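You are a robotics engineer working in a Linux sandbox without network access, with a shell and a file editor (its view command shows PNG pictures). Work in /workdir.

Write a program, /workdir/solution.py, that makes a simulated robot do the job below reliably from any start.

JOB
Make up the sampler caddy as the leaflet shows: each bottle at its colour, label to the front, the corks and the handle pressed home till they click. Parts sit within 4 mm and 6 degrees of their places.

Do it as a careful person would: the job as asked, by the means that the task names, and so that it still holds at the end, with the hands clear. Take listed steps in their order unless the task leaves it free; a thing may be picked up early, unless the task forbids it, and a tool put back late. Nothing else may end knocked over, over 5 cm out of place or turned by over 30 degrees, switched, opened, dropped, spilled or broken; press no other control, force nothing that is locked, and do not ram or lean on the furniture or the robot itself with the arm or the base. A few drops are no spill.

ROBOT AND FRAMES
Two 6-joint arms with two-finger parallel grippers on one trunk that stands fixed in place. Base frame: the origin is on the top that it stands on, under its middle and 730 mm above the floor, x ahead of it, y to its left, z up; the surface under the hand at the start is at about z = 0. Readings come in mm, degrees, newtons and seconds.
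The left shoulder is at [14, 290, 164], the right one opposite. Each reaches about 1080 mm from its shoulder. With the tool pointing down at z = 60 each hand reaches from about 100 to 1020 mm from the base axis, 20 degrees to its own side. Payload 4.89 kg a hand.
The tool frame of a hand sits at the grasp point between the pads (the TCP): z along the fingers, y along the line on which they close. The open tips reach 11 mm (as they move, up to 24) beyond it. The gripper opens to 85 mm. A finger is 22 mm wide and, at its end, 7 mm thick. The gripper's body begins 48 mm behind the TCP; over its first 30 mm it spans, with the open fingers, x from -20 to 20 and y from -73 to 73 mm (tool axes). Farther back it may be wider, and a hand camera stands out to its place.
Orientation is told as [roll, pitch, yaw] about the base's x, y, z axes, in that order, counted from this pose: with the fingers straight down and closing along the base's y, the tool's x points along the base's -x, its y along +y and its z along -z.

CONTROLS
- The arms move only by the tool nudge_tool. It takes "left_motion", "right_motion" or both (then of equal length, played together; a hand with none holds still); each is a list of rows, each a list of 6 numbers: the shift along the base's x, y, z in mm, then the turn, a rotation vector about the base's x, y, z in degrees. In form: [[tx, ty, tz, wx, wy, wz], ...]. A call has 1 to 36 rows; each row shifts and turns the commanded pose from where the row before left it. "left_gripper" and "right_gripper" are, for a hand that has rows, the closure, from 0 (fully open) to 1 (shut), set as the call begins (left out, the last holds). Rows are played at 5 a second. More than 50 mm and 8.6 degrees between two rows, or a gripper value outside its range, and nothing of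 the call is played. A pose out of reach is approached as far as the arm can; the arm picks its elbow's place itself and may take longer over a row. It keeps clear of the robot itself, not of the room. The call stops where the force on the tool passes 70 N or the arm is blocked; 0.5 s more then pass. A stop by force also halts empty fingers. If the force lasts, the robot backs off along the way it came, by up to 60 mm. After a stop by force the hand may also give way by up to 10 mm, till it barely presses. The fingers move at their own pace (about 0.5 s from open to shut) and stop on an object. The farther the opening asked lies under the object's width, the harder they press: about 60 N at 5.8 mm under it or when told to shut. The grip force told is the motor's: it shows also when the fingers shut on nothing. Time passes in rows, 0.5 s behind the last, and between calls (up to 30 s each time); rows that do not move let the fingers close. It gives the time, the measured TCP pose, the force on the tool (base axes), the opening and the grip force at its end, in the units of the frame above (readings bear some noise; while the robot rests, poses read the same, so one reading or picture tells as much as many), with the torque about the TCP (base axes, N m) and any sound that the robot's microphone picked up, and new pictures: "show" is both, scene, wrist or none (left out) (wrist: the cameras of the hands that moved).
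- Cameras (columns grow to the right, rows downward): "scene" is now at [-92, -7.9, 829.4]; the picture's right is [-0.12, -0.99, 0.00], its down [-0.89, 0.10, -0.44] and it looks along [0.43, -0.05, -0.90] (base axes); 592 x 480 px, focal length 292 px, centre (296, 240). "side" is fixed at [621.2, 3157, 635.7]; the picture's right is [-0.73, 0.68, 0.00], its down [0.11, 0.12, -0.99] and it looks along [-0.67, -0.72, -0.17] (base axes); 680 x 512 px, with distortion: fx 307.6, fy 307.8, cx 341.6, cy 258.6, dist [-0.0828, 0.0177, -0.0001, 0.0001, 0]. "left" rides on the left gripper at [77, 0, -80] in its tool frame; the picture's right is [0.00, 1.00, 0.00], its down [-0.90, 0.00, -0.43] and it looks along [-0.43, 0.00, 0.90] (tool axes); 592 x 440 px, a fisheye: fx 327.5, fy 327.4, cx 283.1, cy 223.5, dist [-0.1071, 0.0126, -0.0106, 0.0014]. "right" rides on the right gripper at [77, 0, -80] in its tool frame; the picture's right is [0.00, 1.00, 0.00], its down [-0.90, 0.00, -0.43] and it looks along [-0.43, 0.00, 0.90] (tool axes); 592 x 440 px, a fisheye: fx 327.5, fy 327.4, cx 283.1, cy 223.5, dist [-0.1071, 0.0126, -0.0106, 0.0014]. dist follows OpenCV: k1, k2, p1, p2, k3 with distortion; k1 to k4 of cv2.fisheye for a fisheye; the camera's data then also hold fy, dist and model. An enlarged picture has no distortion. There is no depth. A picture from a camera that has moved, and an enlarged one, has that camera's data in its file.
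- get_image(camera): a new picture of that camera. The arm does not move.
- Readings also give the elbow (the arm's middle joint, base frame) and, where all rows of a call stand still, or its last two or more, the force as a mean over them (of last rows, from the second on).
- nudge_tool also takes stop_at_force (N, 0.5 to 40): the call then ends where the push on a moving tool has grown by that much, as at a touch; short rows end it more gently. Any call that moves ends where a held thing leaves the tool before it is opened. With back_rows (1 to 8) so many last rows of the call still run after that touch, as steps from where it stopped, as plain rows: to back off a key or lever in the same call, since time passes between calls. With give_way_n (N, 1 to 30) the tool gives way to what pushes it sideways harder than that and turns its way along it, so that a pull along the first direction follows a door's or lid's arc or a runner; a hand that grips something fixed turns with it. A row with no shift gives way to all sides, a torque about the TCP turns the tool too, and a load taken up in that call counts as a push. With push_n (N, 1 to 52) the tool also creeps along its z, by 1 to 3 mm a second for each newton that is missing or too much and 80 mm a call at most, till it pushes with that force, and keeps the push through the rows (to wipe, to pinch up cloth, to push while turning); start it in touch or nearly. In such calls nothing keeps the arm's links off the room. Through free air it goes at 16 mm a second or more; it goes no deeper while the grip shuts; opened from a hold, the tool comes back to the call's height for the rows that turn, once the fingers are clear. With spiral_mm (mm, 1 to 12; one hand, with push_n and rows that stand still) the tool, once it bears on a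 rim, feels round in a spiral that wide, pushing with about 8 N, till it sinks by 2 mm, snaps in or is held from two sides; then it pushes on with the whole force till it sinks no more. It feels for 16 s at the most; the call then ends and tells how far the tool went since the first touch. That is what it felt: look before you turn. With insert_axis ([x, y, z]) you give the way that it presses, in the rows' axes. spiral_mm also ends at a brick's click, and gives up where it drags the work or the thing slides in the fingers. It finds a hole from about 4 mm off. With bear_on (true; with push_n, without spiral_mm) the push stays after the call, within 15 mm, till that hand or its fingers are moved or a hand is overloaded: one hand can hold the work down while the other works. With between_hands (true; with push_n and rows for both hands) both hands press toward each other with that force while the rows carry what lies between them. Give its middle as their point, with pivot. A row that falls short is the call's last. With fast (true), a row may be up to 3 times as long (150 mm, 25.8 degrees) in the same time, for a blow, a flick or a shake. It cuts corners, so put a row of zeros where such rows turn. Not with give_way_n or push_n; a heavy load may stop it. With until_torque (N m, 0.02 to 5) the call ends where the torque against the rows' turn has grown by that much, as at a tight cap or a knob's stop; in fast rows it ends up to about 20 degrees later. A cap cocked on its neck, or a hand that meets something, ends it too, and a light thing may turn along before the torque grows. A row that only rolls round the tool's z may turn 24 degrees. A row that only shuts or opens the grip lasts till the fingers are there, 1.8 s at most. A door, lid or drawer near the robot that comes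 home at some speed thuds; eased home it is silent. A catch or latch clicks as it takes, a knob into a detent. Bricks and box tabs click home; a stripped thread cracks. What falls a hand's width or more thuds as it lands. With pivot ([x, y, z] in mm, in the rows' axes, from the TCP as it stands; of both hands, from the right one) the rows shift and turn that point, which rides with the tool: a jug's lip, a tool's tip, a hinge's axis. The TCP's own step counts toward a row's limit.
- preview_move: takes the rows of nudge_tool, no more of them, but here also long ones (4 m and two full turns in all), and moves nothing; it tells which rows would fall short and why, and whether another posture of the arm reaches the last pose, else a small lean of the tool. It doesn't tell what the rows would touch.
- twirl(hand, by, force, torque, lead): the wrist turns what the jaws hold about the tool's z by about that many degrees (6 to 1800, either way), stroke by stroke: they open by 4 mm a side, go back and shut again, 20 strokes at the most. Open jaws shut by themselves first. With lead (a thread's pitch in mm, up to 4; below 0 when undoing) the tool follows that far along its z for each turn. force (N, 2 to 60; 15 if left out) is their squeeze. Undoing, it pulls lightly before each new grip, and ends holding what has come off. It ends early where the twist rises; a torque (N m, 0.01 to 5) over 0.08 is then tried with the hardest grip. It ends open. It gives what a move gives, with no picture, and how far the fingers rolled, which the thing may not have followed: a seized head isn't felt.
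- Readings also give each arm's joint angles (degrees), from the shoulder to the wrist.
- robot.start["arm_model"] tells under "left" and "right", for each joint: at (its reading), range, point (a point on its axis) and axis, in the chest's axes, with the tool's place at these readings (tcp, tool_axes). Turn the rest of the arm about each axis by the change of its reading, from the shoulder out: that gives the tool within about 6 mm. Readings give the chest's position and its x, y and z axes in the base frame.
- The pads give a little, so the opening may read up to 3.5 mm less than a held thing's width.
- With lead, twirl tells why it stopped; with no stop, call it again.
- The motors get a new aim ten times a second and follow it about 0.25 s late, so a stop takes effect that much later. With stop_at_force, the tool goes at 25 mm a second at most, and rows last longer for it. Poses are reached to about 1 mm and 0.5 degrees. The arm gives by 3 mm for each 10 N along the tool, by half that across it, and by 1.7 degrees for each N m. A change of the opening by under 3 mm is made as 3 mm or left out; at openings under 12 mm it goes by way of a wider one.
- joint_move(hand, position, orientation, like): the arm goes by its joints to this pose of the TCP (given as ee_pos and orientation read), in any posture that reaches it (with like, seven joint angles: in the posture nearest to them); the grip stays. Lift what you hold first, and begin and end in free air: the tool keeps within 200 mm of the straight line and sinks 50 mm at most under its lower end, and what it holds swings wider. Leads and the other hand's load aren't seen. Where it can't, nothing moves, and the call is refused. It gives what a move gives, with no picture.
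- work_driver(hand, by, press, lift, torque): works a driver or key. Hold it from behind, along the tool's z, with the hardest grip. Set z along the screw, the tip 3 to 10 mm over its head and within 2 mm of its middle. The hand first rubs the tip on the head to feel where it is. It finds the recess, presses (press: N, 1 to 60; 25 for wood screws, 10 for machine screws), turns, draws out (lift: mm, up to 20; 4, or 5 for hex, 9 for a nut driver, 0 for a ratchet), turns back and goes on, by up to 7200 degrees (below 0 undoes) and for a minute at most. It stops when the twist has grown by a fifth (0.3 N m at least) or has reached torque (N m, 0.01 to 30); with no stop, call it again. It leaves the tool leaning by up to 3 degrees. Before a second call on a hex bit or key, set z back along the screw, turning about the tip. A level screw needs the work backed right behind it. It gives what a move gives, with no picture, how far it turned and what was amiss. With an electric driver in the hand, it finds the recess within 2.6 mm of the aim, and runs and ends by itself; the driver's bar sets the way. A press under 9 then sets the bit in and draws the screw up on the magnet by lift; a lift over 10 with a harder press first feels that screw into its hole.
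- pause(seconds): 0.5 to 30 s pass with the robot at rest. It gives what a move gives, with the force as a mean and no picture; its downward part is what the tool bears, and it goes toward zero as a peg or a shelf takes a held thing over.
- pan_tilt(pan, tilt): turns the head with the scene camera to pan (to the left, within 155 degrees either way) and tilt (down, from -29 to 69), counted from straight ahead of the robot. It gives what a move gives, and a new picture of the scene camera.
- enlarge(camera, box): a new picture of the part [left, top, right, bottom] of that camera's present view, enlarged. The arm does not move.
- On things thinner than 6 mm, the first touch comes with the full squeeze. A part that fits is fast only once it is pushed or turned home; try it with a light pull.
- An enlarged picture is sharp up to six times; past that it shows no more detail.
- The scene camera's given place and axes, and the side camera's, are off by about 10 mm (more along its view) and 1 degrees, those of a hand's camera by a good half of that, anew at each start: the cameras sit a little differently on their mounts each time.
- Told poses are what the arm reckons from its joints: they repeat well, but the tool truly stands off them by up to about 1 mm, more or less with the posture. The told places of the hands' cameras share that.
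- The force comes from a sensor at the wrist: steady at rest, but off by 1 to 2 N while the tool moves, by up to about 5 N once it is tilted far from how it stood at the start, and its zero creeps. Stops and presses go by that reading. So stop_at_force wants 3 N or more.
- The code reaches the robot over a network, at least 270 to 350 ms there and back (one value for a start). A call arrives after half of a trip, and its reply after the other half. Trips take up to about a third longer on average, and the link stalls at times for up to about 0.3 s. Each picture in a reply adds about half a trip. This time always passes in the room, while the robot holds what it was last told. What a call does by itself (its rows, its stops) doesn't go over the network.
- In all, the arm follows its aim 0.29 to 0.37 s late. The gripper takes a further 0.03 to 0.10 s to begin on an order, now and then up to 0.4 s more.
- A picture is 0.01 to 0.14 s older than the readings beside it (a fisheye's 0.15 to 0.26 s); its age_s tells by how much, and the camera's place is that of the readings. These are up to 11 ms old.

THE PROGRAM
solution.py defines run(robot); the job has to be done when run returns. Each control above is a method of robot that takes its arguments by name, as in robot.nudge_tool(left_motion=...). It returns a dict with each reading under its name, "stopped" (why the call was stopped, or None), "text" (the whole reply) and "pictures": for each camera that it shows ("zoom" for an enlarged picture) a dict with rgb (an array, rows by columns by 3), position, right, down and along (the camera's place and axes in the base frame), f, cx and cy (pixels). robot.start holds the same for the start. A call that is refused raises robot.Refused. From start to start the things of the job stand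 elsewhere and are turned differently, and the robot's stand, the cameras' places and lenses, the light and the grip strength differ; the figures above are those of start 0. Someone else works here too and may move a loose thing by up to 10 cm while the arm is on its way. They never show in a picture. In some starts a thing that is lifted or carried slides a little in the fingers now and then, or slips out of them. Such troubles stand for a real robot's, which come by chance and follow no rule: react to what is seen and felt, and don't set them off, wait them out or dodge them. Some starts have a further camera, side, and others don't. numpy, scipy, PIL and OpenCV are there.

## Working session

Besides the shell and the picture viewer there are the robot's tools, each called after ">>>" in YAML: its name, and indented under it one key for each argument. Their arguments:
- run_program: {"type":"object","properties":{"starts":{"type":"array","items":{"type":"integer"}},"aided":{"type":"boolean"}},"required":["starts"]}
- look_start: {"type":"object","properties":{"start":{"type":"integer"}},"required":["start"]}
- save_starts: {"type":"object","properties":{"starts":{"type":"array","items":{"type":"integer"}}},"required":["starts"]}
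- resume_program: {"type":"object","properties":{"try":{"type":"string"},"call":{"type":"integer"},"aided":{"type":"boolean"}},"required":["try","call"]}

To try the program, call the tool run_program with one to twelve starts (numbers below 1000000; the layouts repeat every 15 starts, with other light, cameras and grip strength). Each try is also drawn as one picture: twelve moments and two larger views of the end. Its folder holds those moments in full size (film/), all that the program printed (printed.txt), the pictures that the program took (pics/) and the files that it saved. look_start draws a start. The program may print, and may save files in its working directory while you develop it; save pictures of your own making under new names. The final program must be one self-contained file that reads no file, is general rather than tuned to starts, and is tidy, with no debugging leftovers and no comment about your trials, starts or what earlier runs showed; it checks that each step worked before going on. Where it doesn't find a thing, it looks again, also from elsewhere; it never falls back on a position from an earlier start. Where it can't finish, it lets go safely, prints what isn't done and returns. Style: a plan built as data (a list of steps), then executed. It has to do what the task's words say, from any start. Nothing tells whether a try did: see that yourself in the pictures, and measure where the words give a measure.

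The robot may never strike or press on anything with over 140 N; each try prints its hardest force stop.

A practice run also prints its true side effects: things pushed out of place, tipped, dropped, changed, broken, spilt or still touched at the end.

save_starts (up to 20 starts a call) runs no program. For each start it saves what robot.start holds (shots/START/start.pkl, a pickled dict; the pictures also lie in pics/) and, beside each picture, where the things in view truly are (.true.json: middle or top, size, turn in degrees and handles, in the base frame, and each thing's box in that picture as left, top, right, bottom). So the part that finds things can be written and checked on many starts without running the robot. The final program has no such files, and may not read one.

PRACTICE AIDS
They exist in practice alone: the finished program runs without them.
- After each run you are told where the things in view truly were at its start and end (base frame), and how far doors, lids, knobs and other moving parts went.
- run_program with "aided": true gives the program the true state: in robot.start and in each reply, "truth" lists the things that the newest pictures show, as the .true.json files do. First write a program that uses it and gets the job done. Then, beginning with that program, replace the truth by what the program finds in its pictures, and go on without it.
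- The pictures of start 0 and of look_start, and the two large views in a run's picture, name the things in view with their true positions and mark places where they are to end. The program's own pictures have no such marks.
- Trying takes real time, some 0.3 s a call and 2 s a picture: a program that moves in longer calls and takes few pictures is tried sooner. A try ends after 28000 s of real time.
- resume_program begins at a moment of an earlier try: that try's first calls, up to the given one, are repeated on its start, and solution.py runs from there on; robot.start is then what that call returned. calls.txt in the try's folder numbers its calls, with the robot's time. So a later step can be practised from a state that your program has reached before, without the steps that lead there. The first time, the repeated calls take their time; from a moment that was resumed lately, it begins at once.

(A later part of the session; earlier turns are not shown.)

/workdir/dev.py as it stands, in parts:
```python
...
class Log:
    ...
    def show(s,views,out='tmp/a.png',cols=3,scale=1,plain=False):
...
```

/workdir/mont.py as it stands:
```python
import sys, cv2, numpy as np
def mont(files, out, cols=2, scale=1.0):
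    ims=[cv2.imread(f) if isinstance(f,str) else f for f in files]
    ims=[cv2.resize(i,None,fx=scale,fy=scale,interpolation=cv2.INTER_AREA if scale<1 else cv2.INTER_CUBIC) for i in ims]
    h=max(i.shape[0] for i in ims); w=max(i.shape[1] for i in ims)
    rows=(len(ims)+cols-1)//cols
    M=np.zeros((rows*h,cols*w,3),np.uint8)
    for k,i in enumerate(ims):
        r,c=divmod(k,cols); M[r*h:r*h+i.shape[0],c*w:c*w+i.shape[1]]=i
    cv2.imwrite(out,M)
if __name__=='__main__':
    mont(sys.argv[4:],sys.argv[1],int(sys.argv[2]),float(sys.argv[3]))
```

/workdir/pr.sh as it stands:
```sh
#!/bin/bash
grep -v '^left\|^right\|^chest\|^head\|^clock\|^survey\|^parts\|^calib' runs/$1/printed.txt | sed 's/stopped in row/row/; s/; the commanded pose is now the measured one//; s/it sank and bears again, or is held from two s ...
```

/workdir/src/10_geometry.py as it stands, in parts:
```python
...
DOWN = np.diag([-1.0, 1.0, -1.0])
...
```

>>> run_program:
  starts: [30,16,18,23]
  aided: true

```text
start 30: the program ran to its end; ended at 701 s after 312 calls; force stops 0; side effects: none; picture: runs/013_start30/film.png
truly, at the start (base frame, mm): sampler caddy middle [359.0, -108.0, 56.0], turned -66.0 degrees; caddy divider middle [246.0, -324.0, 37.0], turned -93.0 degrees; caddy divider middle [243.0, -384.0, 37.0], turned -93.0 degrees; caddy divider middle [240.0, -444.0, 37.0], turned -93.0 degrees; lemon sampler bottle middle [350.0, 147.0, 76.0], turned -91.0 degrees; melon sampler bottle middle [357.0, 289.0, 76.0], turned -99.0 degrees; pistachio sampler bottle middle [346.0, 75.0, 76.0], turned -87.0 degrees; aniseed sampler bottle middle [353.0, 218.0, 76.0], turned -95.0 degrees; neck yoke middle [326.0, -388.0, 19.0], turned -93.0 degrees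; wood topped cork middle [245.0, 154.0, 23.0], turned -93.0 degrees; wood topped cork middle [252.0, 290.0, 23.0], turned -93.0 degrees; wood topped cork middle [241.0, 86.0, 23.0], turned -93.0 degrees; wood topped cork middle [248.0, 222.0, 23.0], turned -93.0 degrees; caddy handle middle [408.0, -392.0, 61.0], turned -93.0 degrees; sampler leaflet middle [581.0, -79.0, 133.0], turned -92.0 degrees; lemon print tea towel middle [573.0, 284.0, 18.0], its own corners [[666.0, 299.0, 1.0], [541.0, 397.0, 1.0], [508.0, 147.0, 1.0], [712.0, 265.0, 1.0]], 31% lying open
truly, at the end (base frame, mm): sampler caddy middle [360.0, -109.0, 56.0], turned -66.0 degrees; caddy divider middle [360.0, -109.0, 37.0], turned -66.0 degrees; lemon sampler bottle middle [333.0, -45.0, 76.0], turned -66.0 degrees; melon sampler bottle middle [351.0, -86.0, 76.0], turned -66.0 degrees; pistachio sampler bottle middle [371.0, -131.0, 76.0], turned -66.0 degrees; aniseed sampler bottle middle [388.0, -173.0, 76.0], turned -66.0 degrees; neck yoke middle [360.0, -110.0, 115.0], turned -66.0 degrees; wood topped cork middle [333.0, -45.0, 143.0], turned -99.0 degrees; wood topped cork middle [351.0, -86.0, 143.0], turned -140.0 degrees; wood topped cork middle [388.0, -173.0, 143.0], turned -92.0 degrees; wood topped cork middle [371.0, -131.0, 143.0], turned -114.0 degrees; caddy handle middle [360.0, -109.0, 151.0], turned -67.0 degrees
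 -0.01] yaw -0.5 tilt 0
     fits 99 99 99 36 19 14 21 21 24 26 23 28 21 24 22 22 27
  [624] v62 held cork q=1.00 [ 387.94 -173.21  157.01] moved [-0.08  0.03  0.08 -0.04 -0.1  -0.  ] vs truth [-0.05 -0.2   0.51] yaw 55.9 tilt 0
  depth 0.9 [-0.1  0.7  0.6]
  [634] v63 track caddy q=1.00 [ 359.82 -108.52   -0.  ] moved [ 0.08 -0.29  0.01 -0.    0.    0.  ] vs truth [-0.22  0.34 -0.  ] yaw -0.5 tilt 0
  tint 0.99
  touch 0.2 []
  push 22 -0.2 []
   [643] left at [ 388.1 -174.3  179.7] off [-0.2   0.5  -5.98 -0.04  0.09 -0.  ] f [-3.2  5.  35.5] w 0.0  {'heard': 'snap'}
  push 38 -1.0 ['snap']
   [646] left at [ 387.4 -173.3  193. ] off [ 0.44 -0.48  7.66  0.14  0.17 -0.  ] f [-0.1  0.7 -0.6] w 0.0  {}
choose handle 1.04 left [180. -15.   0.] [ 359.74 -108.77   99.3 ]
  [652] v64 rest handle q=0.97 [ 407.65 -392.54    8.19] moved [ 0.09 -0.31  0.01 -0.01  0.    0.02] vs truth [-0.35 -0.6  -0.56] yaw -0.0 tilt 0
  grasp error [-0.01 -0.13  0.91 -0.29 -0.44 -0.36] 20.0 51.9
     fits 99 99 99 99 99 59 68 54 34 55 24 48 33 41 24 32 26 27 28 37 24 39 35 36 21
  [664] v66 roll handle q=0.00 [395.08 -48.56 172.91] moved [ 0.26 -0.14 -0.01 -0.47  0.2   0.04] vs truth [-0.15 -0.32 -0.85] yaw 0.2 tilt 1
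     fits 72 27 18 26 33 17 23 26 10 12 06 06 06 11 11 04 11
  [664] v65 held handle q=0.72 [394.81 -48.53 172.86] moved [ 0.36 -0.34  0.02 -0.43  0.23  0.08] vs truth [-0.39 -0.3  -0.9 ] yaw 0.2 tilt 1
  [664] v65 track caddy q=0.76 [ 359.91 -108.4    -0.02] moved [-0.07  0.12 -0.02 -0.   -0.    0.03] vs truth [-0.14  0.45 -0.02] yaw -0.5 tilt 0
     fits 99 99 99 99 99 53 99 47 36 47 31 37 28 64 24 56 30 52 32 59 51 57 53 61 55
  [672] v68 roll handle q=0.00 [ 360.26 -108.38  132.88] moved [ 0.    0.15 -0.02  0.1  -0.01  0.1 ] vs truth [ 0.25  0.24 -0.87] yaw 0.1 tilt 0
     fits 73 29 10 44 31 22 19 35 19 22 07 07 12 13 17 19 10
  [672] v67 held handle q=0.73 [ 360.28 -108.23  132.9 ] moved [ 0.07  0.19 -0.05  0.03  0.02 -0.07] vs truth [ 0.26  0.36 -0.85] yaw 0.2 tilt 0
  depth 0.2 [-0.8 -0.3  0.3]
  [684] v69 track caddy q=1.00 [ 360.01 -108.67   -0.02] moved [ 0.28 -0.01 -0.   -0.01 -0.    0.1 ] vs truth [-0.03  0.19 -0.02] yaw -0.4 tilt 0
  tint 1.00
  touch 0.2 []
  push 22 -0.7 []
   [693] left at [ 360.  -108.4  226.3] off [ 0.5  -0.5  -5.59  0.09  0.04 -0.  ] f [-4.8  7.3 37.2] w 0.0  {'heard': 'snap'}
  push 38 -1.5 ['snap']
   [696] left at [ 360.  -109.5  241.8] off [-0.15  0.27  5.98 -0.33 -0.25  0.1 ] f [ 0.   0.9 -0.5] w 0.0  {}
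The caddy is made up.

start 16: the program ran to its end; ended at 244 s after 126 calls; force stops 0; side effects: none; picture: runs/013_start16/film.png
truly, at the start (base frame, mm): sampler caddy middle [375.0, -27.0, 56.0], turned -50.0 degrees; caddy divider middle [290.0, -236.0, 37.0], turned -87.0 degrees; caddy divider middle [293.0, -296.0, 37.0], turned -87.0 degrees; caddy divider middle [296.0, -356.0, 37.0], turned -87.0 degrees; lemon sampler bottle middle [344.0, 241.0, 76.0], turned -92.0 degrees; melon sampler bottle middle [366.0, 391.0, 76.0], turned -15.0 degrees; pistachio sampler bottle middle [339.0, 170.0, 76.0], turned -88.0 degrees; aniseed sampler bottle middle [349.0, 312.0, 76.0], turned -96.0 degrees; neck yoke middle [375.0, -292.0, 19.0], turned -87.0 degrees; wood topped cork middle [239.0, 249.0, 23.0], turned -94.0 degrees; wood topped cork middle [248.0, 385.0, 23.0], turned -94.0 degrees; wood topped cork middle [235.0, 181.0, 23.0], turned -94.0 degrees; wood topped cork middle [244.0, 317.0, 23.0], turned -94.0 degrees; caddy handle middle [457.0, -288.0, 61.0], turned -87.0 degrees; sampler leaflet middle [616.0, -32.0, 133.0], turned -88.0 degrees; lemon print tea towel middle [554.0, 402.0, 18.0], its own corners [[645.0, 426.0, 1.0], [511.0, 511.0, 1.0], [503.0, 259.0, 1.0], [694.0, 397.0, 1.0]], 31% lying open
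truly, at the end (base frame, mm): sampler caddy middle [374.0, -27.0, 56.0], turned -51.0 degrees; caddy divider middle [289.0, -236.0, 38.0], turned -86.0 degrees; caddy divider middle [344.0, 10.0, 37.0], turned -51.0 degrees; caddy divider middle [374.0, -26.0, 37.0], turned -51.0 degrees; lemon sampler bottle middle [344.0, 241.0, 76.0], turned -92.0 degrees; melon sampler bottle middle [366.0, 391.0, 76.0], turned -15.0 degrees; pistachio sampler bottle middle [339.0, 170.0, 76.0], turned -88.0 degrees; aniseed sampler bottle middle [349.0, 312.0, 76.0], turned -96.0 degrees; neck yoke middle [375.0, -292.0, 19.0], turned -87.0 degrees; wood topped cork middle [239.0, 249.0, 23.0], turned -94.0 degrees; wood topped cork middle [248.0, 385.0, 23.0], turned -94.0 degrees; wood topped cork middle [235.0, 181.0, 23.0], turned -94.0 degrees; wood topped cork middle [244.0, 317.0, 23.0], turned -94.0 degrees; caddy handle middle [457.0, -288.0, 61.0], turned -87.0 degrees
 by [-13.0, 8.0, 0
   PREVIEW right hand would fall short: row 5, 6, 7, 8, 9, 10, 11, 12, 13, 14, 15, 16 (row 5: the arm would meet the robot's body; short by 27.0 mm and 1.0 degrees; another posture of the arm reaches the last pose)
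   PREVIEW right hand would fall short: row 5, 6, 7, 8, 9, 10, 11, 12, 13, 14, 15, 16, 17, 18, 19, 20, 21, 22, 23, 24, 25, 26, 27, 28, 29, 30, 31, 32, 33, 34, 35, 36 (row 5: the arm would meet the robot's body; short by 37.0 mm and 1.0 degrees; another posture of the arm reaches the last pose)
   PREVIEW right hand would fall short: row 5, 6, 7, 8, 9, 10, 11, 12, 13, 14, 15, 16, 17, 18, 19, 20, 21, 22, 23, 24, 25, 26, 27, 28, 29, 30, 31, 32, 33, 34, 35, 36 (row 5: the arm would meet the robot's body; short by 37.0 mm and 1.0 degrees; another posture of the arm reaches the last pose)
fit the divider at 47 mm: there is no way to take the divider
   PREVIEW right hand would fall short: row 5, 6, 7, 8, 9, 10, 11, 12, 13, 14, 15, 16, 17, 18, 19, 20, 21, 22, 23, 24, 25, 26, 27, 28, 29, 30, 31, 32, 33, 34, 35, 36 (row 5: the arm would meet the robot's body; short by 27.0 mm and 1.0 degrees; no clear posture reaches the last pose from here; it does with the tool turned by [-13.0, 8.0, 0
   PREVIEW right hand would fall short: row 5, 6, 7, 8, 9, 10, 11, 12, 13, 14, 15, 16 (row 5: the arm would meet the robot's body; short by 27.0 mm and 1.0 degrees; another posture of the arm reaches the last pose)
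   PREVIEW right hand would fall short: row 5, 6, 7, 8, 9, 10, 11, 12, 13, 14, 15, 16, 17, 18, 19, 20, 21, 22, 23, 24, 25, 26, 27, 28, 29, 30, 31, 32, 33, 34, 35, 36 (row 5: the arm would meet the robot's body; short by 37.0 mm and 1.0 degrees; another posture of the arm reaches the last pose)
   PREVIEW right hand would fall short: row 5, 6, 7, 8, 9, 10, 11, 12, 13, 14, 15, 16, 17, 18, 19, 20, 21, 22, 23, 24, 25, 26, 27, 28, 29, 30, 31, 32, 33, 34, 35, 36 (row 5: the arm would meet the robot's body; short by 37.0 mm and 1.0 degrees; another posture of the arm reaches the last pose)
fit the divider at 47 mm: there is no way to take the divider
Not done: fit the divider at 47 mm; fit the bottle at -71 mm; fit the bottle at -24 mm; fit the bottle at 24 mm; fit the bottle at 71 mm; fit the yoke at 0 mm; fit the cork at -71 mm; press the cork at -71 mm; fit the cork at -24 mm; press the cork at -24 mm; fit the cork at 24 mm; press the cork at 24 mm; fit the cork at 71 mm; press the cork at 71 mm; fit the handle at 0 mm; press the handle at 0 mm

start 18: the program ran to its end; ended at 504 s after 233 calls; force stops 0; side effects: none; picture: runs/013_start18/film.png
truly, at the start (base frame, mm): sampler caddy middle [360.0, -32.0, 56.0], turned -95.0 degrees; caddy divider middle [311.0, -291.0, 37.0], turned -76.0 degrees; caddy divider middle [326.0, -349.0, 37.0], turned -76.0 degrees; caddy divider middle [341.0, -407.0, 37.0], turned -76.0 degrees; lemon sampler bottle middle [276.0, 207.0, 76.0], turned -80.0 degrees; melon sampler bottle middle [257.0, 349.0, 76.0], turned -88.0 degrees; pistachio sampler bottle middle [285.0, 137.0, 76.0], turned -76.0 degrees; aniseed sampler bottle middle [266.0, 278.0, 76.0], turned -84.0 degrees; neck yoke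 middle [406.0, -328.0, 19.0], turned -76.0 degrees; wood topped cork middle [171.0, 195.0, 23.0], turned -82.0 degrees; wood topped cork middle [153.0, 330.0, 23.0], turned -82.0 degrees; wood topped cork middle [181.0, 128.0, 23.0], turned -82.0 degrees; wood topped cork middle [162.0, 262.0, 23.0], turned -82.0 degrees; caddy handle middle [486.0, -308.0, 61.0], turned -76.0 degrees; sampler leaflet middle [594.0, -43.0, 133.0], turned -74.0 degrees; lemon print tea towel middle [445.0, 387.0, 18.0], its own corners [[529.0, 428.0, 1.0], [381.0, 486.0, 1.0], [423.0, 237.0, 1.0], [583.0, 409.0, 1.0]], 31% lying open
truly, at the end (base frame, mm): sampler caddy middle [303.0, -41.0, 56.0], turned -94.0 degrees; caddy divider middle [306.0, 6.0, 37.0], turned -94.0 degrees; caddy divider middle [303.0, -41.0, 37.0], turned -94.0 degrees; caddy divider middle [300.0, -88.0, 37.0], turned -95.0 degrees; lemon sampler bottle middle [308.0, 29.0, 76.0], turned -95.0 degrees; melon sampler bottle middle [253.0, 325.0, 77.0], turned -89.0 degrees; pistachio sampler bottle middle [285.0, 137.0, 76.0], turned -76.0 degrees; aniseed sampler bottle middle [266.0, 278.0, 76.0], turned -84.0 degrees; neck yoke middle [406.0, -328.0, 19.0], turned -76.0 degrees; wood topped cork middle [172.0, 195.0, 23.0], turned -82.0 degrees; wood topped cork middle [153.0, 330.0, 23.0], turned -82.0 degrees; wood topped cork middle [181.0, 128.0, 23.0], turned -82.0 degrees; wood topped cork middle [162.0, 262.0, 23.0], turned -82.0 degrees; caddy handle middle [486.0, -308.0, 61.0], turned -76.0 degrees
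er posture of the arm reaches the last pose)
fit the bottle at -24 mm: there is no way to take the melon bottle
   PREVIEW right hand would fall short: row 5, 6, 7, 8, 9, 10, 11, 12, 13, 14, 15, 16, 17, 18, 19, 20, 21, 22, 23, 24, 25, 26, 27, 28, 29, 30, 31, 32, 33, 34, 35, 36 (row 5: the arm would meet the other arm; short by 80.0 mm and 8.0 degrees; another posture of the arm reaches the last pose)
   PREVIEW right hand would fall short: row 5, 6, 7, 8, 9, 10, 11, 12, 13, 14, 15, 16, 17, 18, 19, 20, 21, 22, 23, 24, 25, 26, 27, 28, 29, 30, 31, 32, 33, 34, 35, 36 (row 5: the arm would meet the other arm; short by 80.0 mm and 8.0 degrees; another posture of the arm reaches the last pose)
   PREVIEW right hand would fall short: row 5, 6, 7, 8, 9, 10, 11, 12, 13, 14, 15, 16, 17, 18, 19, 20, 21, 22, 23, 24, 25, 26, 27, 28, 29, 30, 31, 32, 33, 34, 35, 36 (row 5: the arm would meet the other arm; short by 62.0 mm and 11.0 degrees; another posture of the arm reaches the last pose)
   PREVIEW right hand would fall short: row 4, 5, 6, 7, 8, 9, 10, 11, 12, 13, 14, 15, 16, 17, 18, 19, 20, 21, 22, 23, 24, 25, 26, 27, 28, 29, 30, 31, 32, 33, 34, 35, 36 (row 4: the arm would meet the other arm; short by 61.0 mm and 10.0 degrees; no clear posture reaches the last pose from here; it does with the tool turned by [0.0, 30.0, 0
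   PREVIEW right hand would fall short: row 5, 6, 7, 8, 9, 10, 11, 12, 13, 14, 15, 16, 17, 18, 19, 20, 21, 22, 23, 24, 25, 26, 27, 28, 29, 30, 31, 32, 33, 34, 35, 36 (row 5: the arm would meet the other arm; short by 52.0 mm and 5.0 degrees; another posture of the arm reaches the last pose)
   PREVIEW right hand would fall short: row 5, 6, 7, 8, 9, 10, 11, 12, 13, 14, 15, 16, 17, 18, 19, 20, 21, 22, 23, 24, 25, 26, 27, 28, 29, 30, 31, 32, 33, 34, 35, 36 (row 5: the arm would meet the other arm; short by 52.0 mm and 5.0 degrees; another posture of the arm reaches the last pose)
fit the bottle at -24 mm: there is no way to take the melon bottle
   [504] right at [ 447.6 -251.5  599.9] off [-0.7  -0.05  0.1   0.11 -0.09  0.1 ] f [ 0.1 -0.5 -0.2] w 85.2  {'hardest press of base, trunk or arm so far': '47 N'}
Not done: fit the bottle at -24 mm; fit the bottle at 24 mm; fit the bottle at 71 mm; fit the yoke at 0 mm; fit the cork at -71 mm; press the cork at -71 mm; fit the cork at -24 mm; press the cork at -24 mm; fit the cork at 24 mm; press the cork at 24 mm; fit the cork at 71 mm; press the cork at 71 mm; fit the handle at 0 mm; press the handle at 0 mm

start 23: the program ran to its end; ended at 365 s after 145 calls; force stops 0; side effects: none; picture: runs/013_start23/film.png
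truly, at the start (base frame, mm): sampler caddy middle [284.0, -93.0, 56.0], turned 167.0 degrees; caddy divider middle [234.0, -311.0, 37.0], turned -77.0 degrees; caddy divider middle [247.0, -370.0, 37.0], turned -77.0 degrees; caddy divider middle [260.0, -428.0, 37.0], turned -77.0 degrees; lemon sampler bottle middle [215.0, 163.0, 76.0], turned -80.0 degrees; melon sampler bottle middle [195.0, 304.0, 76.0], turned -88.0 degrees; pistachio sampler bottle middle [225.0, 92.0, 76.0], turned -76.0 degrees; aniseed sampler bottle middle [185.0, 233.0, 76.0], turned -56.0 degrees; neck yoke middle [328.0, -351.0, 19.0], turned -77.0 degrees; wood topped cork middle [111.0, 150.0, 23.0], turned -82.0 degrees; wood topped cork middle [92.0, 284.0, 23.0], turned -82.0 degrees; wood topped cork middle [120.0, 82.0, 23.0], turned -82.0 degrees; wood topped cork middle [101.0, 217.0, 23.0], turned -82.0 degrees; caddy handle middle [408.0, -333.0, 61.0], turned -77.0 degrees; sampler leaflet middle [518.0, -42.0, 133.0], turned -75.0 degrees; yoke board middle [320.0, -353.0, 14.0], turned -77.0 degrees
truly, at the end (base frame, mm): sampler caddy middle [290.0, -95.0, 56.0], turned 169.0 degrees; caddy divider middle [243.0, -86.0, 37.0], turned -11.0 degrees; caddy divider middle [289.0, -96.0, 37.0], turned -12.0 degrees; caddy divider middle [336.0, -105.0, 37.0], turned -11.0 degrees; lemon sampler bottle middle [358.0, -108.0, 76.0], turned 170.0 degrees; melon sampler bottle middle [300.0, 304.0, 24.0], turned -98.0 degrees; pistachio sampler bottle middle [225.0, 92.0, 76.0], turned -76.0 degrees; aniseed sampler bottle middle [185.0, 233.0, 76.0], turned -56.0 degrees; neck yoke middle [328.0, -351.0, 19.0], turned -77.0 degrees; wood topped cork middle [111.0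, 150.0, 23.0], turned -82.0 degrees; wood topped cork middle [92.0, 284.0, 23.0], turned -82.0 degrees; wood topped cork middle [120.0, 82.0, 23.0], turned -82.0 degrees; wood topped cork middle [101.0, 217.0, 23.0], turned -82.0 degrees; caddy handle middle [408.0, -333.0, 61.0], turned -77.0 degrees
ft wrist leant on something, up to 51 N': '', 'hardest press of base, trunk or arm so far': '71 N', 'stops so far': 2}
fit the bottle at -24 mm: the left hand did not get through: stopped in row 11 (left hand): the arm was blocked (hand on something outside); the commanded pose is now the measured one
   [356] left at [283.7 357.1 238.3] off [15.73  8.1  -0.62  2.53 -4.55  5.97] f [-1.  -0.5  1.5] w 85.1 stopped in row 4 (left hand): the arm was blocked (hand on something outside); the commanded pose is now the measured one {'the left wrist leant on something, up to 26 N': '', 'hardest press of base, trunk or arm so far': '71 N', 'stops so far': 3}
fit the bottle at -24 mm: the left hand did not get through: stopped in row 4 (left hand): the arm was blocked (hand on something outside); the commanded pose is now the measured one
   [358] left at [284.5 357.3 237.3] off [14.93  7.9   0.38  2.08 -4.33  5.64] f [-1.4 -0.3  1.4] w 85.1 stopped in row 3 (left hand): the arm was blocked (hand on something outside); the commanded pose is now the measured one {'the left wrist leant on something, up to 66 N': '', 'hardest press of base, trunk or arm so far': '71 N', 'stops so far': 4}
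fit the bottle at -24 mm: the left hand did not get through: stopped in row 3 (left hand): the arm was blocked (hand on something outside); the commanded pose is now the measured one
   [360] left at [284.8 357.5 236.3] off [14.63  7.7   1.38  1.72 -4.18  5.34] f [-1.  -0.5  1.6] w 85.1 stopped in row 3 (left hand): the arm was blocked (hand on something outside); the commanded pose is now the measured one {'the left wrist leant on something, up to 71 N': '', 'hardest press of base, trunk or arm so far': '71 N', 'stops so far': 5}
fit the bottle at -24 mm: the left hand did not get through: stopped in row 3 (left hand): the arm was blocked (hand on something outside); the commanded pose is now the measured one
   [365] left at [446.6 251.4 599.7] off [ 0.2   0.35  0.3   0.2  -0.02  0.  ] f [ 0.4  0.6 -0.6] w 85.1  {'the left wrist leant on something, up to 16 N': '', 'hardest press of base, trunk or arm so far': '71 N', 'stops so far': 5}
Not done: fit the bottle at -24 mm; fit the bottle at 24 mm; fit the bottle at 71 mm; fit the yoke at 0 mm; fit the cork at -71 mm; press the cork at -71 mm; fit the cork at -24 mm; press the cork at -24 mm; fit the cork at 24 mm; press the cork at 24 mm; fit the cork at 71 mm; press the cork at 71 mm; fit the handle at 0 mm; press the handle at 0 mm
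```

```bash
cd /workdir && ./pr.sh 013_start16 190 | grep -v "fits\|spot" | awk '!seen[substr($0,1,60)]++' | head -70
```

```text
mount [ 2.23 -2.66 2.21 -0.31 0.07 -0.15] [0.92 0.96 0.75 0.87]
 odds caddy [0.02 0.44]
 [74] v11 rest caddy q=0.97 [374.58 -26.68 -0.07] moved [ 0.07 -0.2 -0.02 -0.01 -0. -0.06] vs truth [-0.43 0.31 -0.07] yaw 179.6 tilt 0
 side 180 0.98 0.51
 [74] v11 front caddy q=0.00 [374.58 -26.68 -0.07] vs truth [-0.43 0.31 -0.07] yaw -0.4 tilt 0
 hues [ 82.62 55.56 146.75 240.36] {-23.55: 'melon bottle', -70.65: 'lemon bottle', 23.55: 'pistachio bottle', 70.65: 'aniseed bottle'}
choose divider 0.3 left [-90. 0. 0.] [344.57 9.63 7.94]
 [91] v12 rest divider q=0.98 [ 292.14 -296.06 7.75] moved [-0.37 0.02 0.01 -0. 0. -0.59] vs truth [-0.87 -0.06 -0.25] yaw -0.6 tilt 0
 grasp error [-0.11 -0.56 0.6 0.01 -0. -0.03] 4.8 59.4
 [103] v13 held divider q=0.80 [344.74 9.88 172.77] moved [ 0.15 -0.15 0.09 0.09 -0.08 -0.04] vs truth [-0.47 -0.17 -0.23] yaw 0.4 tilt 0
 [103] v13 track caddy q=0.92 [374.39 -26.62 -0.09] moved [-0.16 -0.12 -0.02 0.01 0.01 0.08] vs truth [-0.62 0.35 -0.09] yaw -0.3 tilt 0
 [112] v14 held divider q=1.00 [344.14 10.2 60.4 ] moved [ 0.13 0.04 -0.03 -0.25 -0.09 0.01] vs truth [ 0.14 0.22 -0.6 ] yaw -0.1 tilt 0
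 [112] v14 track caddy q=0.97 [374.48 -26.88 -0.05] moved [ 0.25 -0.09 0.04 -0. -0. -0.02] vs truth [-0.53 0.1 -0.05] yaw -0.4 tilt 0
 depth -0.3 [ 0.2 -0.2 0.5]
 [123] v15 track caddy q=0.84 [373.65 -26.68 -0.02] moved [-0.67 -0.51 0.03 -0.01 0. -0.3 ] vs truth [-0.35 0.3 -0.02] yaw 0.3 tilt 0
 tint 0.99
choose divider 0.06 left [-90. 0. 0.] [373.65 -26.69 7.98]
 [134] v16 rest divider q=0.94 [ 294.8 -355.57 7.73] moved [ 0.01 0.08 0.01 -0. 0. -0.08] vs truth [-1.2 0.43 -0.27] yaw -0.5 tilt 0
 grasp error [ 0.51 -0.25 1.12 0. -0.41 0.15] 4.8 60.0
 [146] v17 held divider q=0.97 [373.96 -26.07 173.12] moved [-0.17 -0.12 -0.19 0.06 -0.14 -0.09] vs truth [0.01 0.08 0.12] yaw 0.6 tilt 0
 [146] v17 track caddy q=0.94 [373.64 -25.98 0.03] moved [-0.55 0.43 0.05 0. 0.01 0.11] vs truth [-0.36 0.99 0.03] yaw 0.4 tilt 0
 [154] v18 held divider q=1.00 [374.15 -25.7 59.94] moved [ 0.03 0.01 -0.02 -0.2 -0.07 0.05] vs truth [ 0.07 0.15 -0.06] yaw 0.5 tilt 0
 [154] v18 track caddy q=0.99 [373.78 -26.19 0.08] moved [ 0.26 -0.02 0.05 -0.01 -0. -0.03] vs truth [-0.21 0.79 0.08] yaw 0.4 tilt 0
 depth 3.9 [-0.3 0.1 0.7]
 [161] v19 held divider q=1.00 [373.92 -26.44 8.59] moved [ 0.4 -0.02 3.36 -0.1 0.06 0.13] vs truth [-0.09 -0.62 0.59] yaw 0.3 tilt 0 SLIDE [-0.06 0.48 -3.73]
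 [165] v20 track caddy q=0.84 [373.4 -26.68 0.09] moved [ 0.14 -0.6 0.01 -0. 0.01 -0.02] vs truth [-0.59 0.29 0.09] yaw 0.4 tilt 0
 tint 0.98
choose divider 0.29 left [-90. 0. 0.] [403.3 -63.08 8.07]
 [176] v21 rest divider q=0.99 [ 288.91 -236.3 7.89] moved [-0.71 0.1 0.01 -0. 0. -0.1 ] vs truth [-1.09 -0.3 -0.11] yaw -0.7 tilt 0
 grasp error [-0.83 0.37 0.66 0.1 -0.1 -0.2 ] 4.8 60.4
 [184] left at [ 288.2 -236.6 203. ] off [114.47 172.96 38.61 -0.01 0.1 37.3 ] f [-0.4 0.1 -0.4] w 0.0 row 9 (left hand): the held thing left the tool {}
fit the divider at 47 mm: the left hand did not get through: row 9 (left hand): the held thing left the tool
 PREVIEW left hand would fall short: row 23, 24 (row 23: the arm would meet the other arm; short by 7.0 mm and 7.0 degrees; no clear posture reaches the last pose from here; it does with the
 PREVIEW left hand would fall short: row 27, 28 (row 27: the arm would meet the other arm; short by 6.0 mm and 7.0 degrees; no clear posture reaches the last pose from here; it does with the
 PREVIEW left hand would fall short: row 11, 12, 13, 14, 15, 16, 17, 18, 19 (row 11: the arm would meet the other arm; short by 11.0 mm and 7.0 degrees; no clear posture reaches the last pos
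 [228] v27 inspect divider q=0.76 [ 283.91 -297.97 18.83] vs truth [ -2.75 -90.52 -23.64] yaw -29.4 tilt 75
 PREVIEW right hand would fall short: row 5, 6, 7, 8, 9, 10, 11, 12, 13, 14, 15, 16, 17, 18, 19, 20, 21, 22, 23, 24, 25, 26, 27, 28, 29, 30, 31, 32, 33, 34, 35, 36 (row 5: the arm would meet
fit the divider at 47 mm: there is no way to take the divider
Not done: fit the divider at 47 mm; fit the bottle at -71 mm; fit the bottle at -24 mm; fit the bottle at 24 mm; fit the bottle at 71 mm; fit the yoke at 0 mm; fit the cork at -71 mm; press 
```

```bash
cd /workdir && grep -n "spot\|NEW" runs/013_start16/printed.txt | tail -8 | cut -c1-200; python3 - <<'EOF'
from dev import *
L=Log('013_start16'); print(L.n)
for i in range(21,L.n):
    print(i,[(t['centre'],t['yaw'],t['tilt']) for t in L.log['views'][i]['truth'] if 'divider' in t['name']])
L.show(range(22,28))
EOF
```

```text
82:   spot divider 0.071 [ 409.17 -345.79   28.98] [ 1.   -0.02] vs truth [ 120.17 -109.79   -9.02]
83:   spot divider 0.067 [ 327.28 -213.54   37.  ] [1. 8.] vs truth [38.28 22.46 -1.  ]
84:   spot divider 0.064 [ 406.38 -282.69   28.9 ] [ 1.  -0.1] vs truth [117.38 -46.69  -9.1 ]
85:   spot divider 0.063 [ 449.26 -234.73   29.04] [1.   0.04] vs truth [160.26   1.27  -8.96]
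86:   spot divider 0.059 [ 286.01 -226.14    2.13] [-0.    2.13] vs truth [ -2.99   9.86 -35.87]
87:   spot divider 0.054 [ 378.08 -387.34   10.39] [ 0.   10.39] vs truth [  89.08 -151.34  -27.61]
88:   spot divider 0.052 [ 450.18 -339.26   36.95] [1.   7.95] vs truth [ 161.18 -103.26   -1.05]
89:   spot divider 0.042 [ 422.17 -230.58   10.19] [-0.   10.19] vs truth [133.17   5.42 -27.81]
28
21 [([290.0, -236.0, 37.0], -87.0, 0), ([344.0, 10.0, 37.0], -51.0, 0), ([374.0, -26.0, 37.0], -51.0, 0)]
22 [([289.0, -236.0, 38.0], -86.0, 75), ([344.0, 10.0, 37.0], -51.0, 0), ([374.0, -26.0, 37.0], -51.0, 0)]
23 [([289.0, -236.0, 38.0], -86.0, 75), ([344.0, 10.0, 37.0], -51.0, 0), ([374.0, -26.0, 37.0], -51.0, 0)]
24 [([289.0, -236.0, 38.0], -86.0, 75), ([344.0, 10.0, 37.0], -51.0, 0), ([374.0, -26.0, 37.0], -51.0, 0)]
25 [([289.0, -236.0, 38.0], -86.0, 75), ([344.0, 10.0, 37.0], -51.0, 0), ([374.0, -26.0, 37.0], -51.0, 0)]
26 [([289.0, -236.0, 38.0], -86.0, 75), ([344.0, 10.0, 37.0], -51.0, 0), ([374.0, -26.0, 37.0], -51.0, 0)]
27 [([289.0, -236.0, 38.0], -86.0, 75), ([344.0, 10.0, 37.0], -51.0, 0), ([374.0, -26.0, 37.0], -51.0, 0)]
```

View /workdir/tmp/a.png

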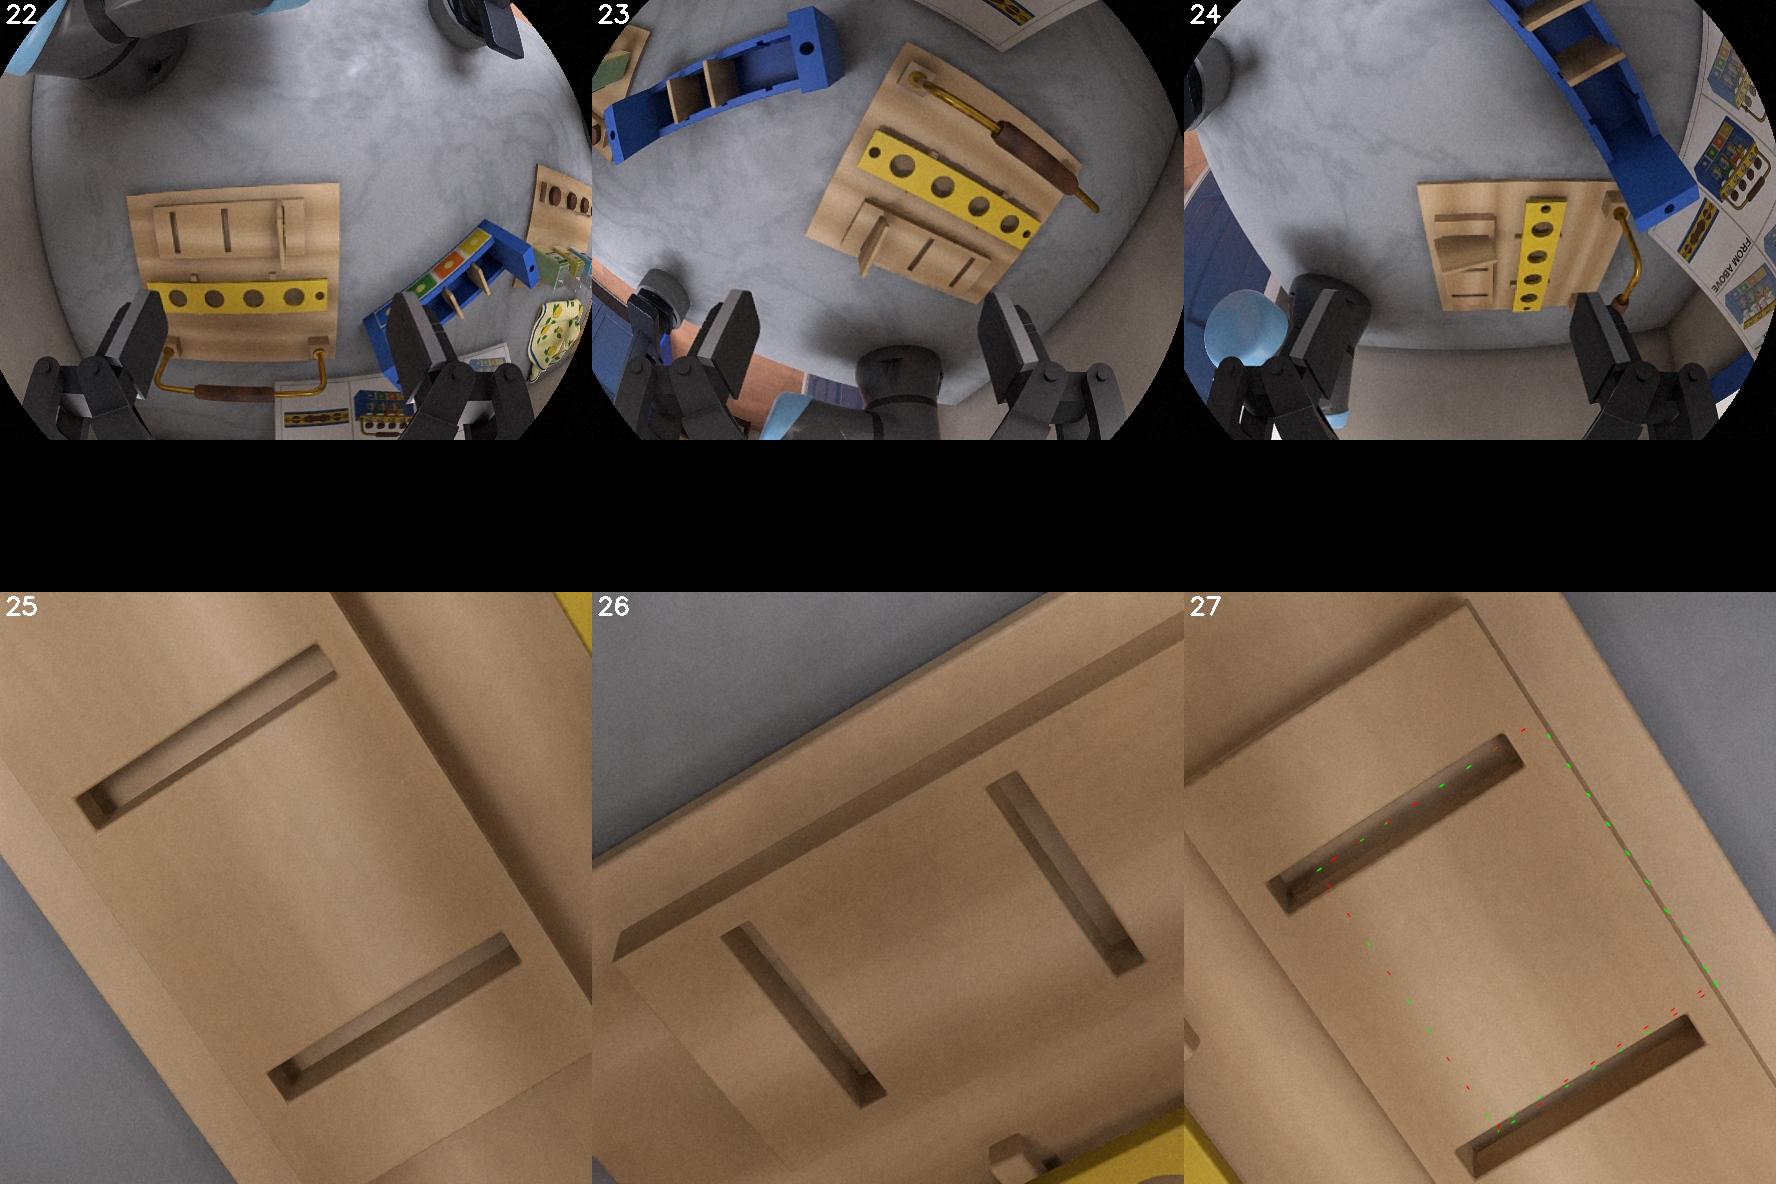

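```bash
cd /workdir && ./pr.sh 013_start18 210 | grep -v "fits\|spot" | awk '!seen[substr($0,1,40)]++' | grep -v "held div\|track\|tint\|depth\|grasp" | head -40; echo; ./pr.sh 013_start23 250 | grep -v "fits\|spot" | awk '!seen[substr($0,1,40)]++' | sed -n '/choose melon/,$p' | head -20
```

```text
 NEW PLACE sampler caddy [303.0, -43.0, 56.0] -94.0 tilt 0
mount [-1.41 5.18 11.18 0.12 0.32 -0.29] [0.97 0.91 0.17 0.19]
find caddy: the caddy does not look the same from all sides
mount [ 1.36 4.01 10.62 -0.11 0.17 0.4 ] [0.95 0.91 0.74 0.96]
 odds caddy [0.01 0.46]
 [142] v22 rest caddy q=0.97 [303.1 -43.3 0. ] moved [ 0.13 -0.45 0.03 -0.04 0. -0.03] vs truth [ 0.11 -0.31 0. ] yaw -179.5 tilt 0
 side 180 0.94 0.56
 [142] v22 front caddy q=0.00 [303.1 -43.3 0. ] vs truth [ 0.11 -0.31 0. ] yaw 0.5 tilt 0
 hues [ 83.12 57.63 144. 238.39] {-23.55: 'melon bottle', -70.65: 'lemon bottle', 23.55: 'pistachio bottle', 70.65: 'aniseed bottle'}
choose divider 0.31 left [-90. 0. 0.] [305.96 3.71 8.01]
 [160] v23 rest divider q=0.96 [ 309.91 -290.72 7.62] moved [-0.05 0.4 0.01 -0. -0. -0.05] vs truth [-1.09 0.28 -0.38] yaw 0.4 tilt 0
choose divider 0.14 left [-90. 0. 0.] [301.9 -40.93 7.99]
 [203] v27 rest divider q=0.93 [ 324.79 -348.94 7.59] moved [ 0.04 0.27 0.01 -0. -0. -0.55] vs truth [-1.21 0.06 -0.41] yaw 0.2 tilt 0
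choose divider 0.4 left [-90. 0. 0.] [298.96 -87.63 8.03]
 [247] v31 rest divider q=0.94 [ 339.41 -406.8 7.66] moved [ 0.32 0.5 0. -0. -0. -0.41] vs truth [-1.59 0.2 -0.34] yaw 0.2 tilt 0
 odds lemon bottle [0.02 0.1 0.1 0.17]
 [288] v35 rest lemon bottle q=0.87 [276.38 207.35 7.68] moved [ 0.15 -1.31 0. 0.01 -0. -2.45] vs truth [ 0.4 0.34 -0.82] yaw 175.2 tilt 0
 side 270 2.27 0.10
 [294] v36 rest lemon bottle q=0.86 [275.24 207. 7.72] moved [-0.26 1.15 0.04 0.01 -0.01 3.18] vs truth [-0.73 -0.02 -0.78] yaw 178.4 tilt 0
 side 90 2.03 0.01
 [299] v37 rest lemon bottle q=0.85 [276.01 207.32 7.72] moved [ 0.21 -0.81 0. -0. 0. -0.63] vs truth [ 0.04 0.31 -0.78] yaw 177.8 tilt 0
 side 180 2.02 0.76
 [299] v37 front lemon bottle q=0.00 [276.01 207.32 7.72] vs truth [ 0.04 0.31 -0.78] yaw -2.2 tilt 0
choose lemon bottle 3.46 left [70. 15. 0.] [306.56 29.75 8.12]
 [305] v38 rest lemon bottle q=0.90 [276.16 207.66 7.72] moved [-0.31 0.19 0.01 -0. -0. 2.15] vs truth [ 0.19 0.64 -0.78] yaw -0.1 tilt 0
 [316] v39 held lemon bottle q=0.72 [306.56 30.39 173.1 ] moved [ 0.31 -0.24 -0.01 -0.57 0.38 -0.11] vs truth [-0.57 -0.22 -0.4 ] yaw 0.1 tilt 0
 [324] v40 held lemon bottle q=0.84 [307.56 27.32 81.14] moved [ 0.13 0.14 -0.24 0.02 -0.03 0.5 ] vs truth [-0.52 0.5 -0.36] yaw -0.3 tilt 1
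 odds melon bottle [0.05 0.01 0.1 0.1 ]
 NEW PLACE melon sampler bottle [263.0, 350.0, 77.0] -98.0 tilt 4
 [344] v42 rest melon bottle q=0.25 [260.48 355.14 8.19] moved [ 4.33 7.02 -0. -0. 0. -2.7 ] vs truth [-2.54 5.13 -1.31] yaw 95.6 tilt 4
fit the bottle at -24 mm: the melon bottle is not where it was
 NEW PLACE melon sampler bottle [257.0, 351.0, 76.0] -94.0 tilt 0
 [388] v48 inspect melon bottle q=0.84 [257.54 350.68 9.13] vs truth [ 0.13 -0.3 0.63] yaw -91.7 tilt 0
 odds melon bottle [0.1 0.1 0.05 0.04]
 [396] v49 rest melon bottle q=0.24 [260.77 353.15 9.15] moved [-2.96 -2.78 0. 0. -0. 0.71] vs truth [-2.65 2.18 -0.35] yaw -87.0 tilt 5
 [400] left at [318.7 455.7 237.8] off [-0.76 0.34 -0.12 0.05 -0.11 -0.43] f [-0.7 0.2 -1. ] w 85.2 {'the left upper arm leant on something, up to 21 N': ''}
 [438] v55 inspect melon bottle q=0.90 [255.2 350.41 9.06] vs truth [ 0.1 -0.71 0.56] yaw -91.3 tilt 0
 odds melon bottle [0.1 0.1 0.05 0.01]
 [446] v56 rest melon bottle q=0.31 [259.71 357.65 9.07] moved [-4.09 -7.49 -0.01 0. -0. 3.31] vs truth [-2.39 5.52 -0.43] yaw -82.0 tilt 6
 [451] left at [315.7 456.2 238.2] off [ 0.22 -0.58 -0.52 0.35 -0.2 -0.6 ] f [-0.1 0.3 0.2] w 85.2 {'the left upper arm leant on something, up to 48 N': '', 'hardest press of base, trunk or arm so far': '47 N'}
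```

```bash
cd /workdir && ./pr.sh 013_start23 250 | grep -v "fits" | tail -22 | head -15; ./pr.sh 013_start18 210 | sed -n '/upper arm leant on something, up to 48/,$p' | grep -v "fits\|PREV" | head -20; python3 - <<'EOF'
from dev import *
L=Log('013_start18'); print(L.n)
L.show([35,42,49]); 
M=Log('013_start23'); print(M.n)
for i in (35,36,37,42,49,56): print(i,L.log['views'][i]['tool'][:3,3],Rotation.from_matrix(L.log['views'][i]['tool'][:3,:3]@DOWN).as_euler('ZYX',degrees=True))
EOF
ls runs/013_start18 runs/013_start18/film
```

```text
 [312] left at [ 350. -119.5 185. ] off [ 0.27 -1.48 4.18 -0.44 0. 1.05] f [ 0.7 0.2 -1. ] w 30.7 {}
 [312] v31 track caddy q=0.92 [289.31 -95.39 -0.07] moved [-2.58 0.32 -0.07 0.01 0. 1.95] vs truth [-0.71 -0.4 -0.07] yaw -0.2 tilt 0
 tint 0.51
 odds melon bottle [0.04 0.04 0.1 0.1 ]
 NEW PLACE melon sampler bottle [300.0, 304.0, 24.0] -98.0 tilt 94
 [324] v32 rest melon bottle q=0.11 [190.3 307.53 7.5 ] moved [-3.47 3.49 0. 0. 0. 3.65] vs truth [-109.69 3.52 51. ] yaw 107.1 tilt 94
fit the bottle at -24 mm: the melon bottle is not where it was
 [344] left at [344.4 183.3 308.2] off [73.46 -8.11 5.22 3.67 2.51 11.11] f [ 0.5 -1.1 0.6] w 85.1 row 21 (left hand): the arm was blocked (forearm on something outside) {'the left forearm leant on something, up to 126 N': '', 'hardest press of base,
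fit the bottle at -24 mm: the left hand did not get through: row 21 (left hand): the arm was blocked (forearm on something outside)
 [348] left at [299.2 243.5 237.5] off [ 0.23 0.07 0.18 -0.04 -0.21 0.13] f [ 0.6 -0.8 0.9] w 85.1 {'hardest press of base, trunk or arm so far': '71 N', 'stops so far': 1}
 PREVIEW left hand would fall short: row 19, 20 (row 19: the arm would meet the robot's body; short by 3.0 mm and 0.0 degrees; no clear posture reaches the last pose from here; it does with the tool turned by [4.0, 6.0, 13.0] degrees about the base a
 PREVIEW left hand would fall short: row 14, 15, 16, 17, 18, 19, 22, 23, 24 (row 14: the arm would meet the robot's body; short by 3.0 mm and 2.0 degrees; another posture of the arm reaches the last pose)
 [354] left at [274.1 353.7 238.7] off [ 9.5 105.7 -40.6 -3.57 5.65 39.8 ] f [-0.8 -0.5 1.2] w 85.1 row 11 (left hand): the arm was blocked (hand on something outside) {'the left wrist leant on something, up to 51 N': '', 'hardest press of base, trun
fit the bottle at -24 mm: the left hand did not get through: row 11 (left hand): the arm was blocked (hand on something outside)
 [356] left at [283.7 357.1 238.3] off [15.73 8.1 -0.62 2.53 -4.55 5.97] f [-1. -0.5 1.5] w 85.1 row 4 (left hand): the arm was blocked (hand on something outside) {'the left wrist leant on something, up to 26 N': '', 'hardest press of base, trunk or
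 [451] left at [315.7 456.2 238.2] off [ 0.22 -0.58 -0.52 0.35 -0.2 -0.6 ] f [-0.1 0.3 0.2] w 85.2 {'the left upper arm leant on something, up to 48 N': '', 'hardest press of base, trunk or arm so far': '47 N'}
 NEW PLACE melon sampler bottle [253.0, 325.0, 77.0] -89.0 tilt 22
 [458] left at [254.9 229.5 237.8] off [ 0.2 -0.84 -0.12 -0.4 0.07 -0.33] f [-1.5 0.1 1.7] w 85.2 {'hardest press of base, trunk or arm so far': '47 N'}
 [465] left at [ -3.1 350.8 313.7] off [-0.18 -0.51 -0.28 0.25 -0.1 -0.27] f [-1.2 0.8 -1.1] w 85.2 {'hardest press of base, trunk or arm so far': '47 N'}
 spot melon bottle 0.077 [162.04 304.81 19.94] [-0. 19.95] vs truth [-90.96 -20.19 -57.06]
 spot melon bottle 0.059 [180.21 148.5 28.05] [-0. 28.06] vs truth [ -72.79 -176.5 -48.95]
 spot melon bottle 0.053 [166.3 270.92 19.94] [ 0. 19.93] vs truth [-86.7 -54.08 -57.06]
 spot melon bottle 0.049 [251.26 345.42 28.16] [ 0. 28.15] vs truth [ -1.74 20.42 -48.84]
 spot melon bottle 0.043 [153.65 348.69 20.05] [-0. 20.06] vs truth [-99.35 23.69 -56.95]
 spot melon bottle 0.040 [175.17 185.07 19.98] [ 0. 19.98] vs truth [ -77.83 -139.93 -57.02]
 spot melon bottle 0.031 [208.25 337.07 28.03] [ 0. 28.03] vs truth [-44.75 12.07 -48.97]
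 spot melon bottle 0.031 [298.35 322.98 20.14] [-0. 20.14] vs truth [ 45.35 -2.02 -56.86]
 [474] left at [101.1 199.6 258. ] off [ 0.12 -0.13 -0.38 -0.17 0.1 -0.5 ] f [-0.5 0.2 0.9] w 85.2 {'hardest press of base, trunk or arm so far': '47 N'}
 [481] left at [267.4 366.6 257.7] off [-0.03 -0.98 -0.08 0.04 -0.21 -0.23] f [0.2 0.1 1.1] w 85.2 {'hardest press of base, trunk or arm so far': '47 N'}
 [488] left at [243.7 163.5 230.8] off [ 0.34 -0.72 -0.18 0.17 0.1 -0.2 ] f [-0.6 0.6 0.9] w 85.2 {'hardest press of base, trunk or arm so far': '47 N'}
 [488] v62 inspect melon bottle q=0.53 [169.66 233.95 8.6 ] vs truth [-92.65 -24.23 -66.12] yaw -83.4 tilt 22
 [495] left at [446.7 252.3 599.9] off [ 0.2 -0.55 0.1 0.17 -0.32 -0.3 ] f [-1. 0.1 0.3] w 85.2 {'hardest press of base, trunk or arm so far': '47 N'}
fit the bottle at -24 mm: there is no way to take the melon bottle
fit the bottle at -24 mm: there is no way to take the melon bottle
fit the bottle at -24 mm: there is no way to take the melon bottle
63
36
35 [275.3  62.5 224.4] [-90.5  60.   -0.6]
36 [276.8 245.6 209.2] [-90.2  -5.1  -0.4]
37 [237.5 206.7 209.3] [-0.2 -5.  -0.3]
42 [257.1 492.4 223.8] [90.6 59.9  0.6]
49 [257.7 495.3 225.5] [90.3 60.   0.2]
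56 [255.5 495.6 225.3] [90.4 60.3  0.3]
runs/013_start18:
calls.txt
film
film.png
log.pkl
pics
printed.txt
solution.py

runs/013_start18/film:
00_0s.png
01_25s.png
02_49s.png
03_74s.png
04_97s.png
05_123s.png
06_160s.png
07_203s.png
08_262s.png
09_326s.png
10_409s.png
11_504s.png
```

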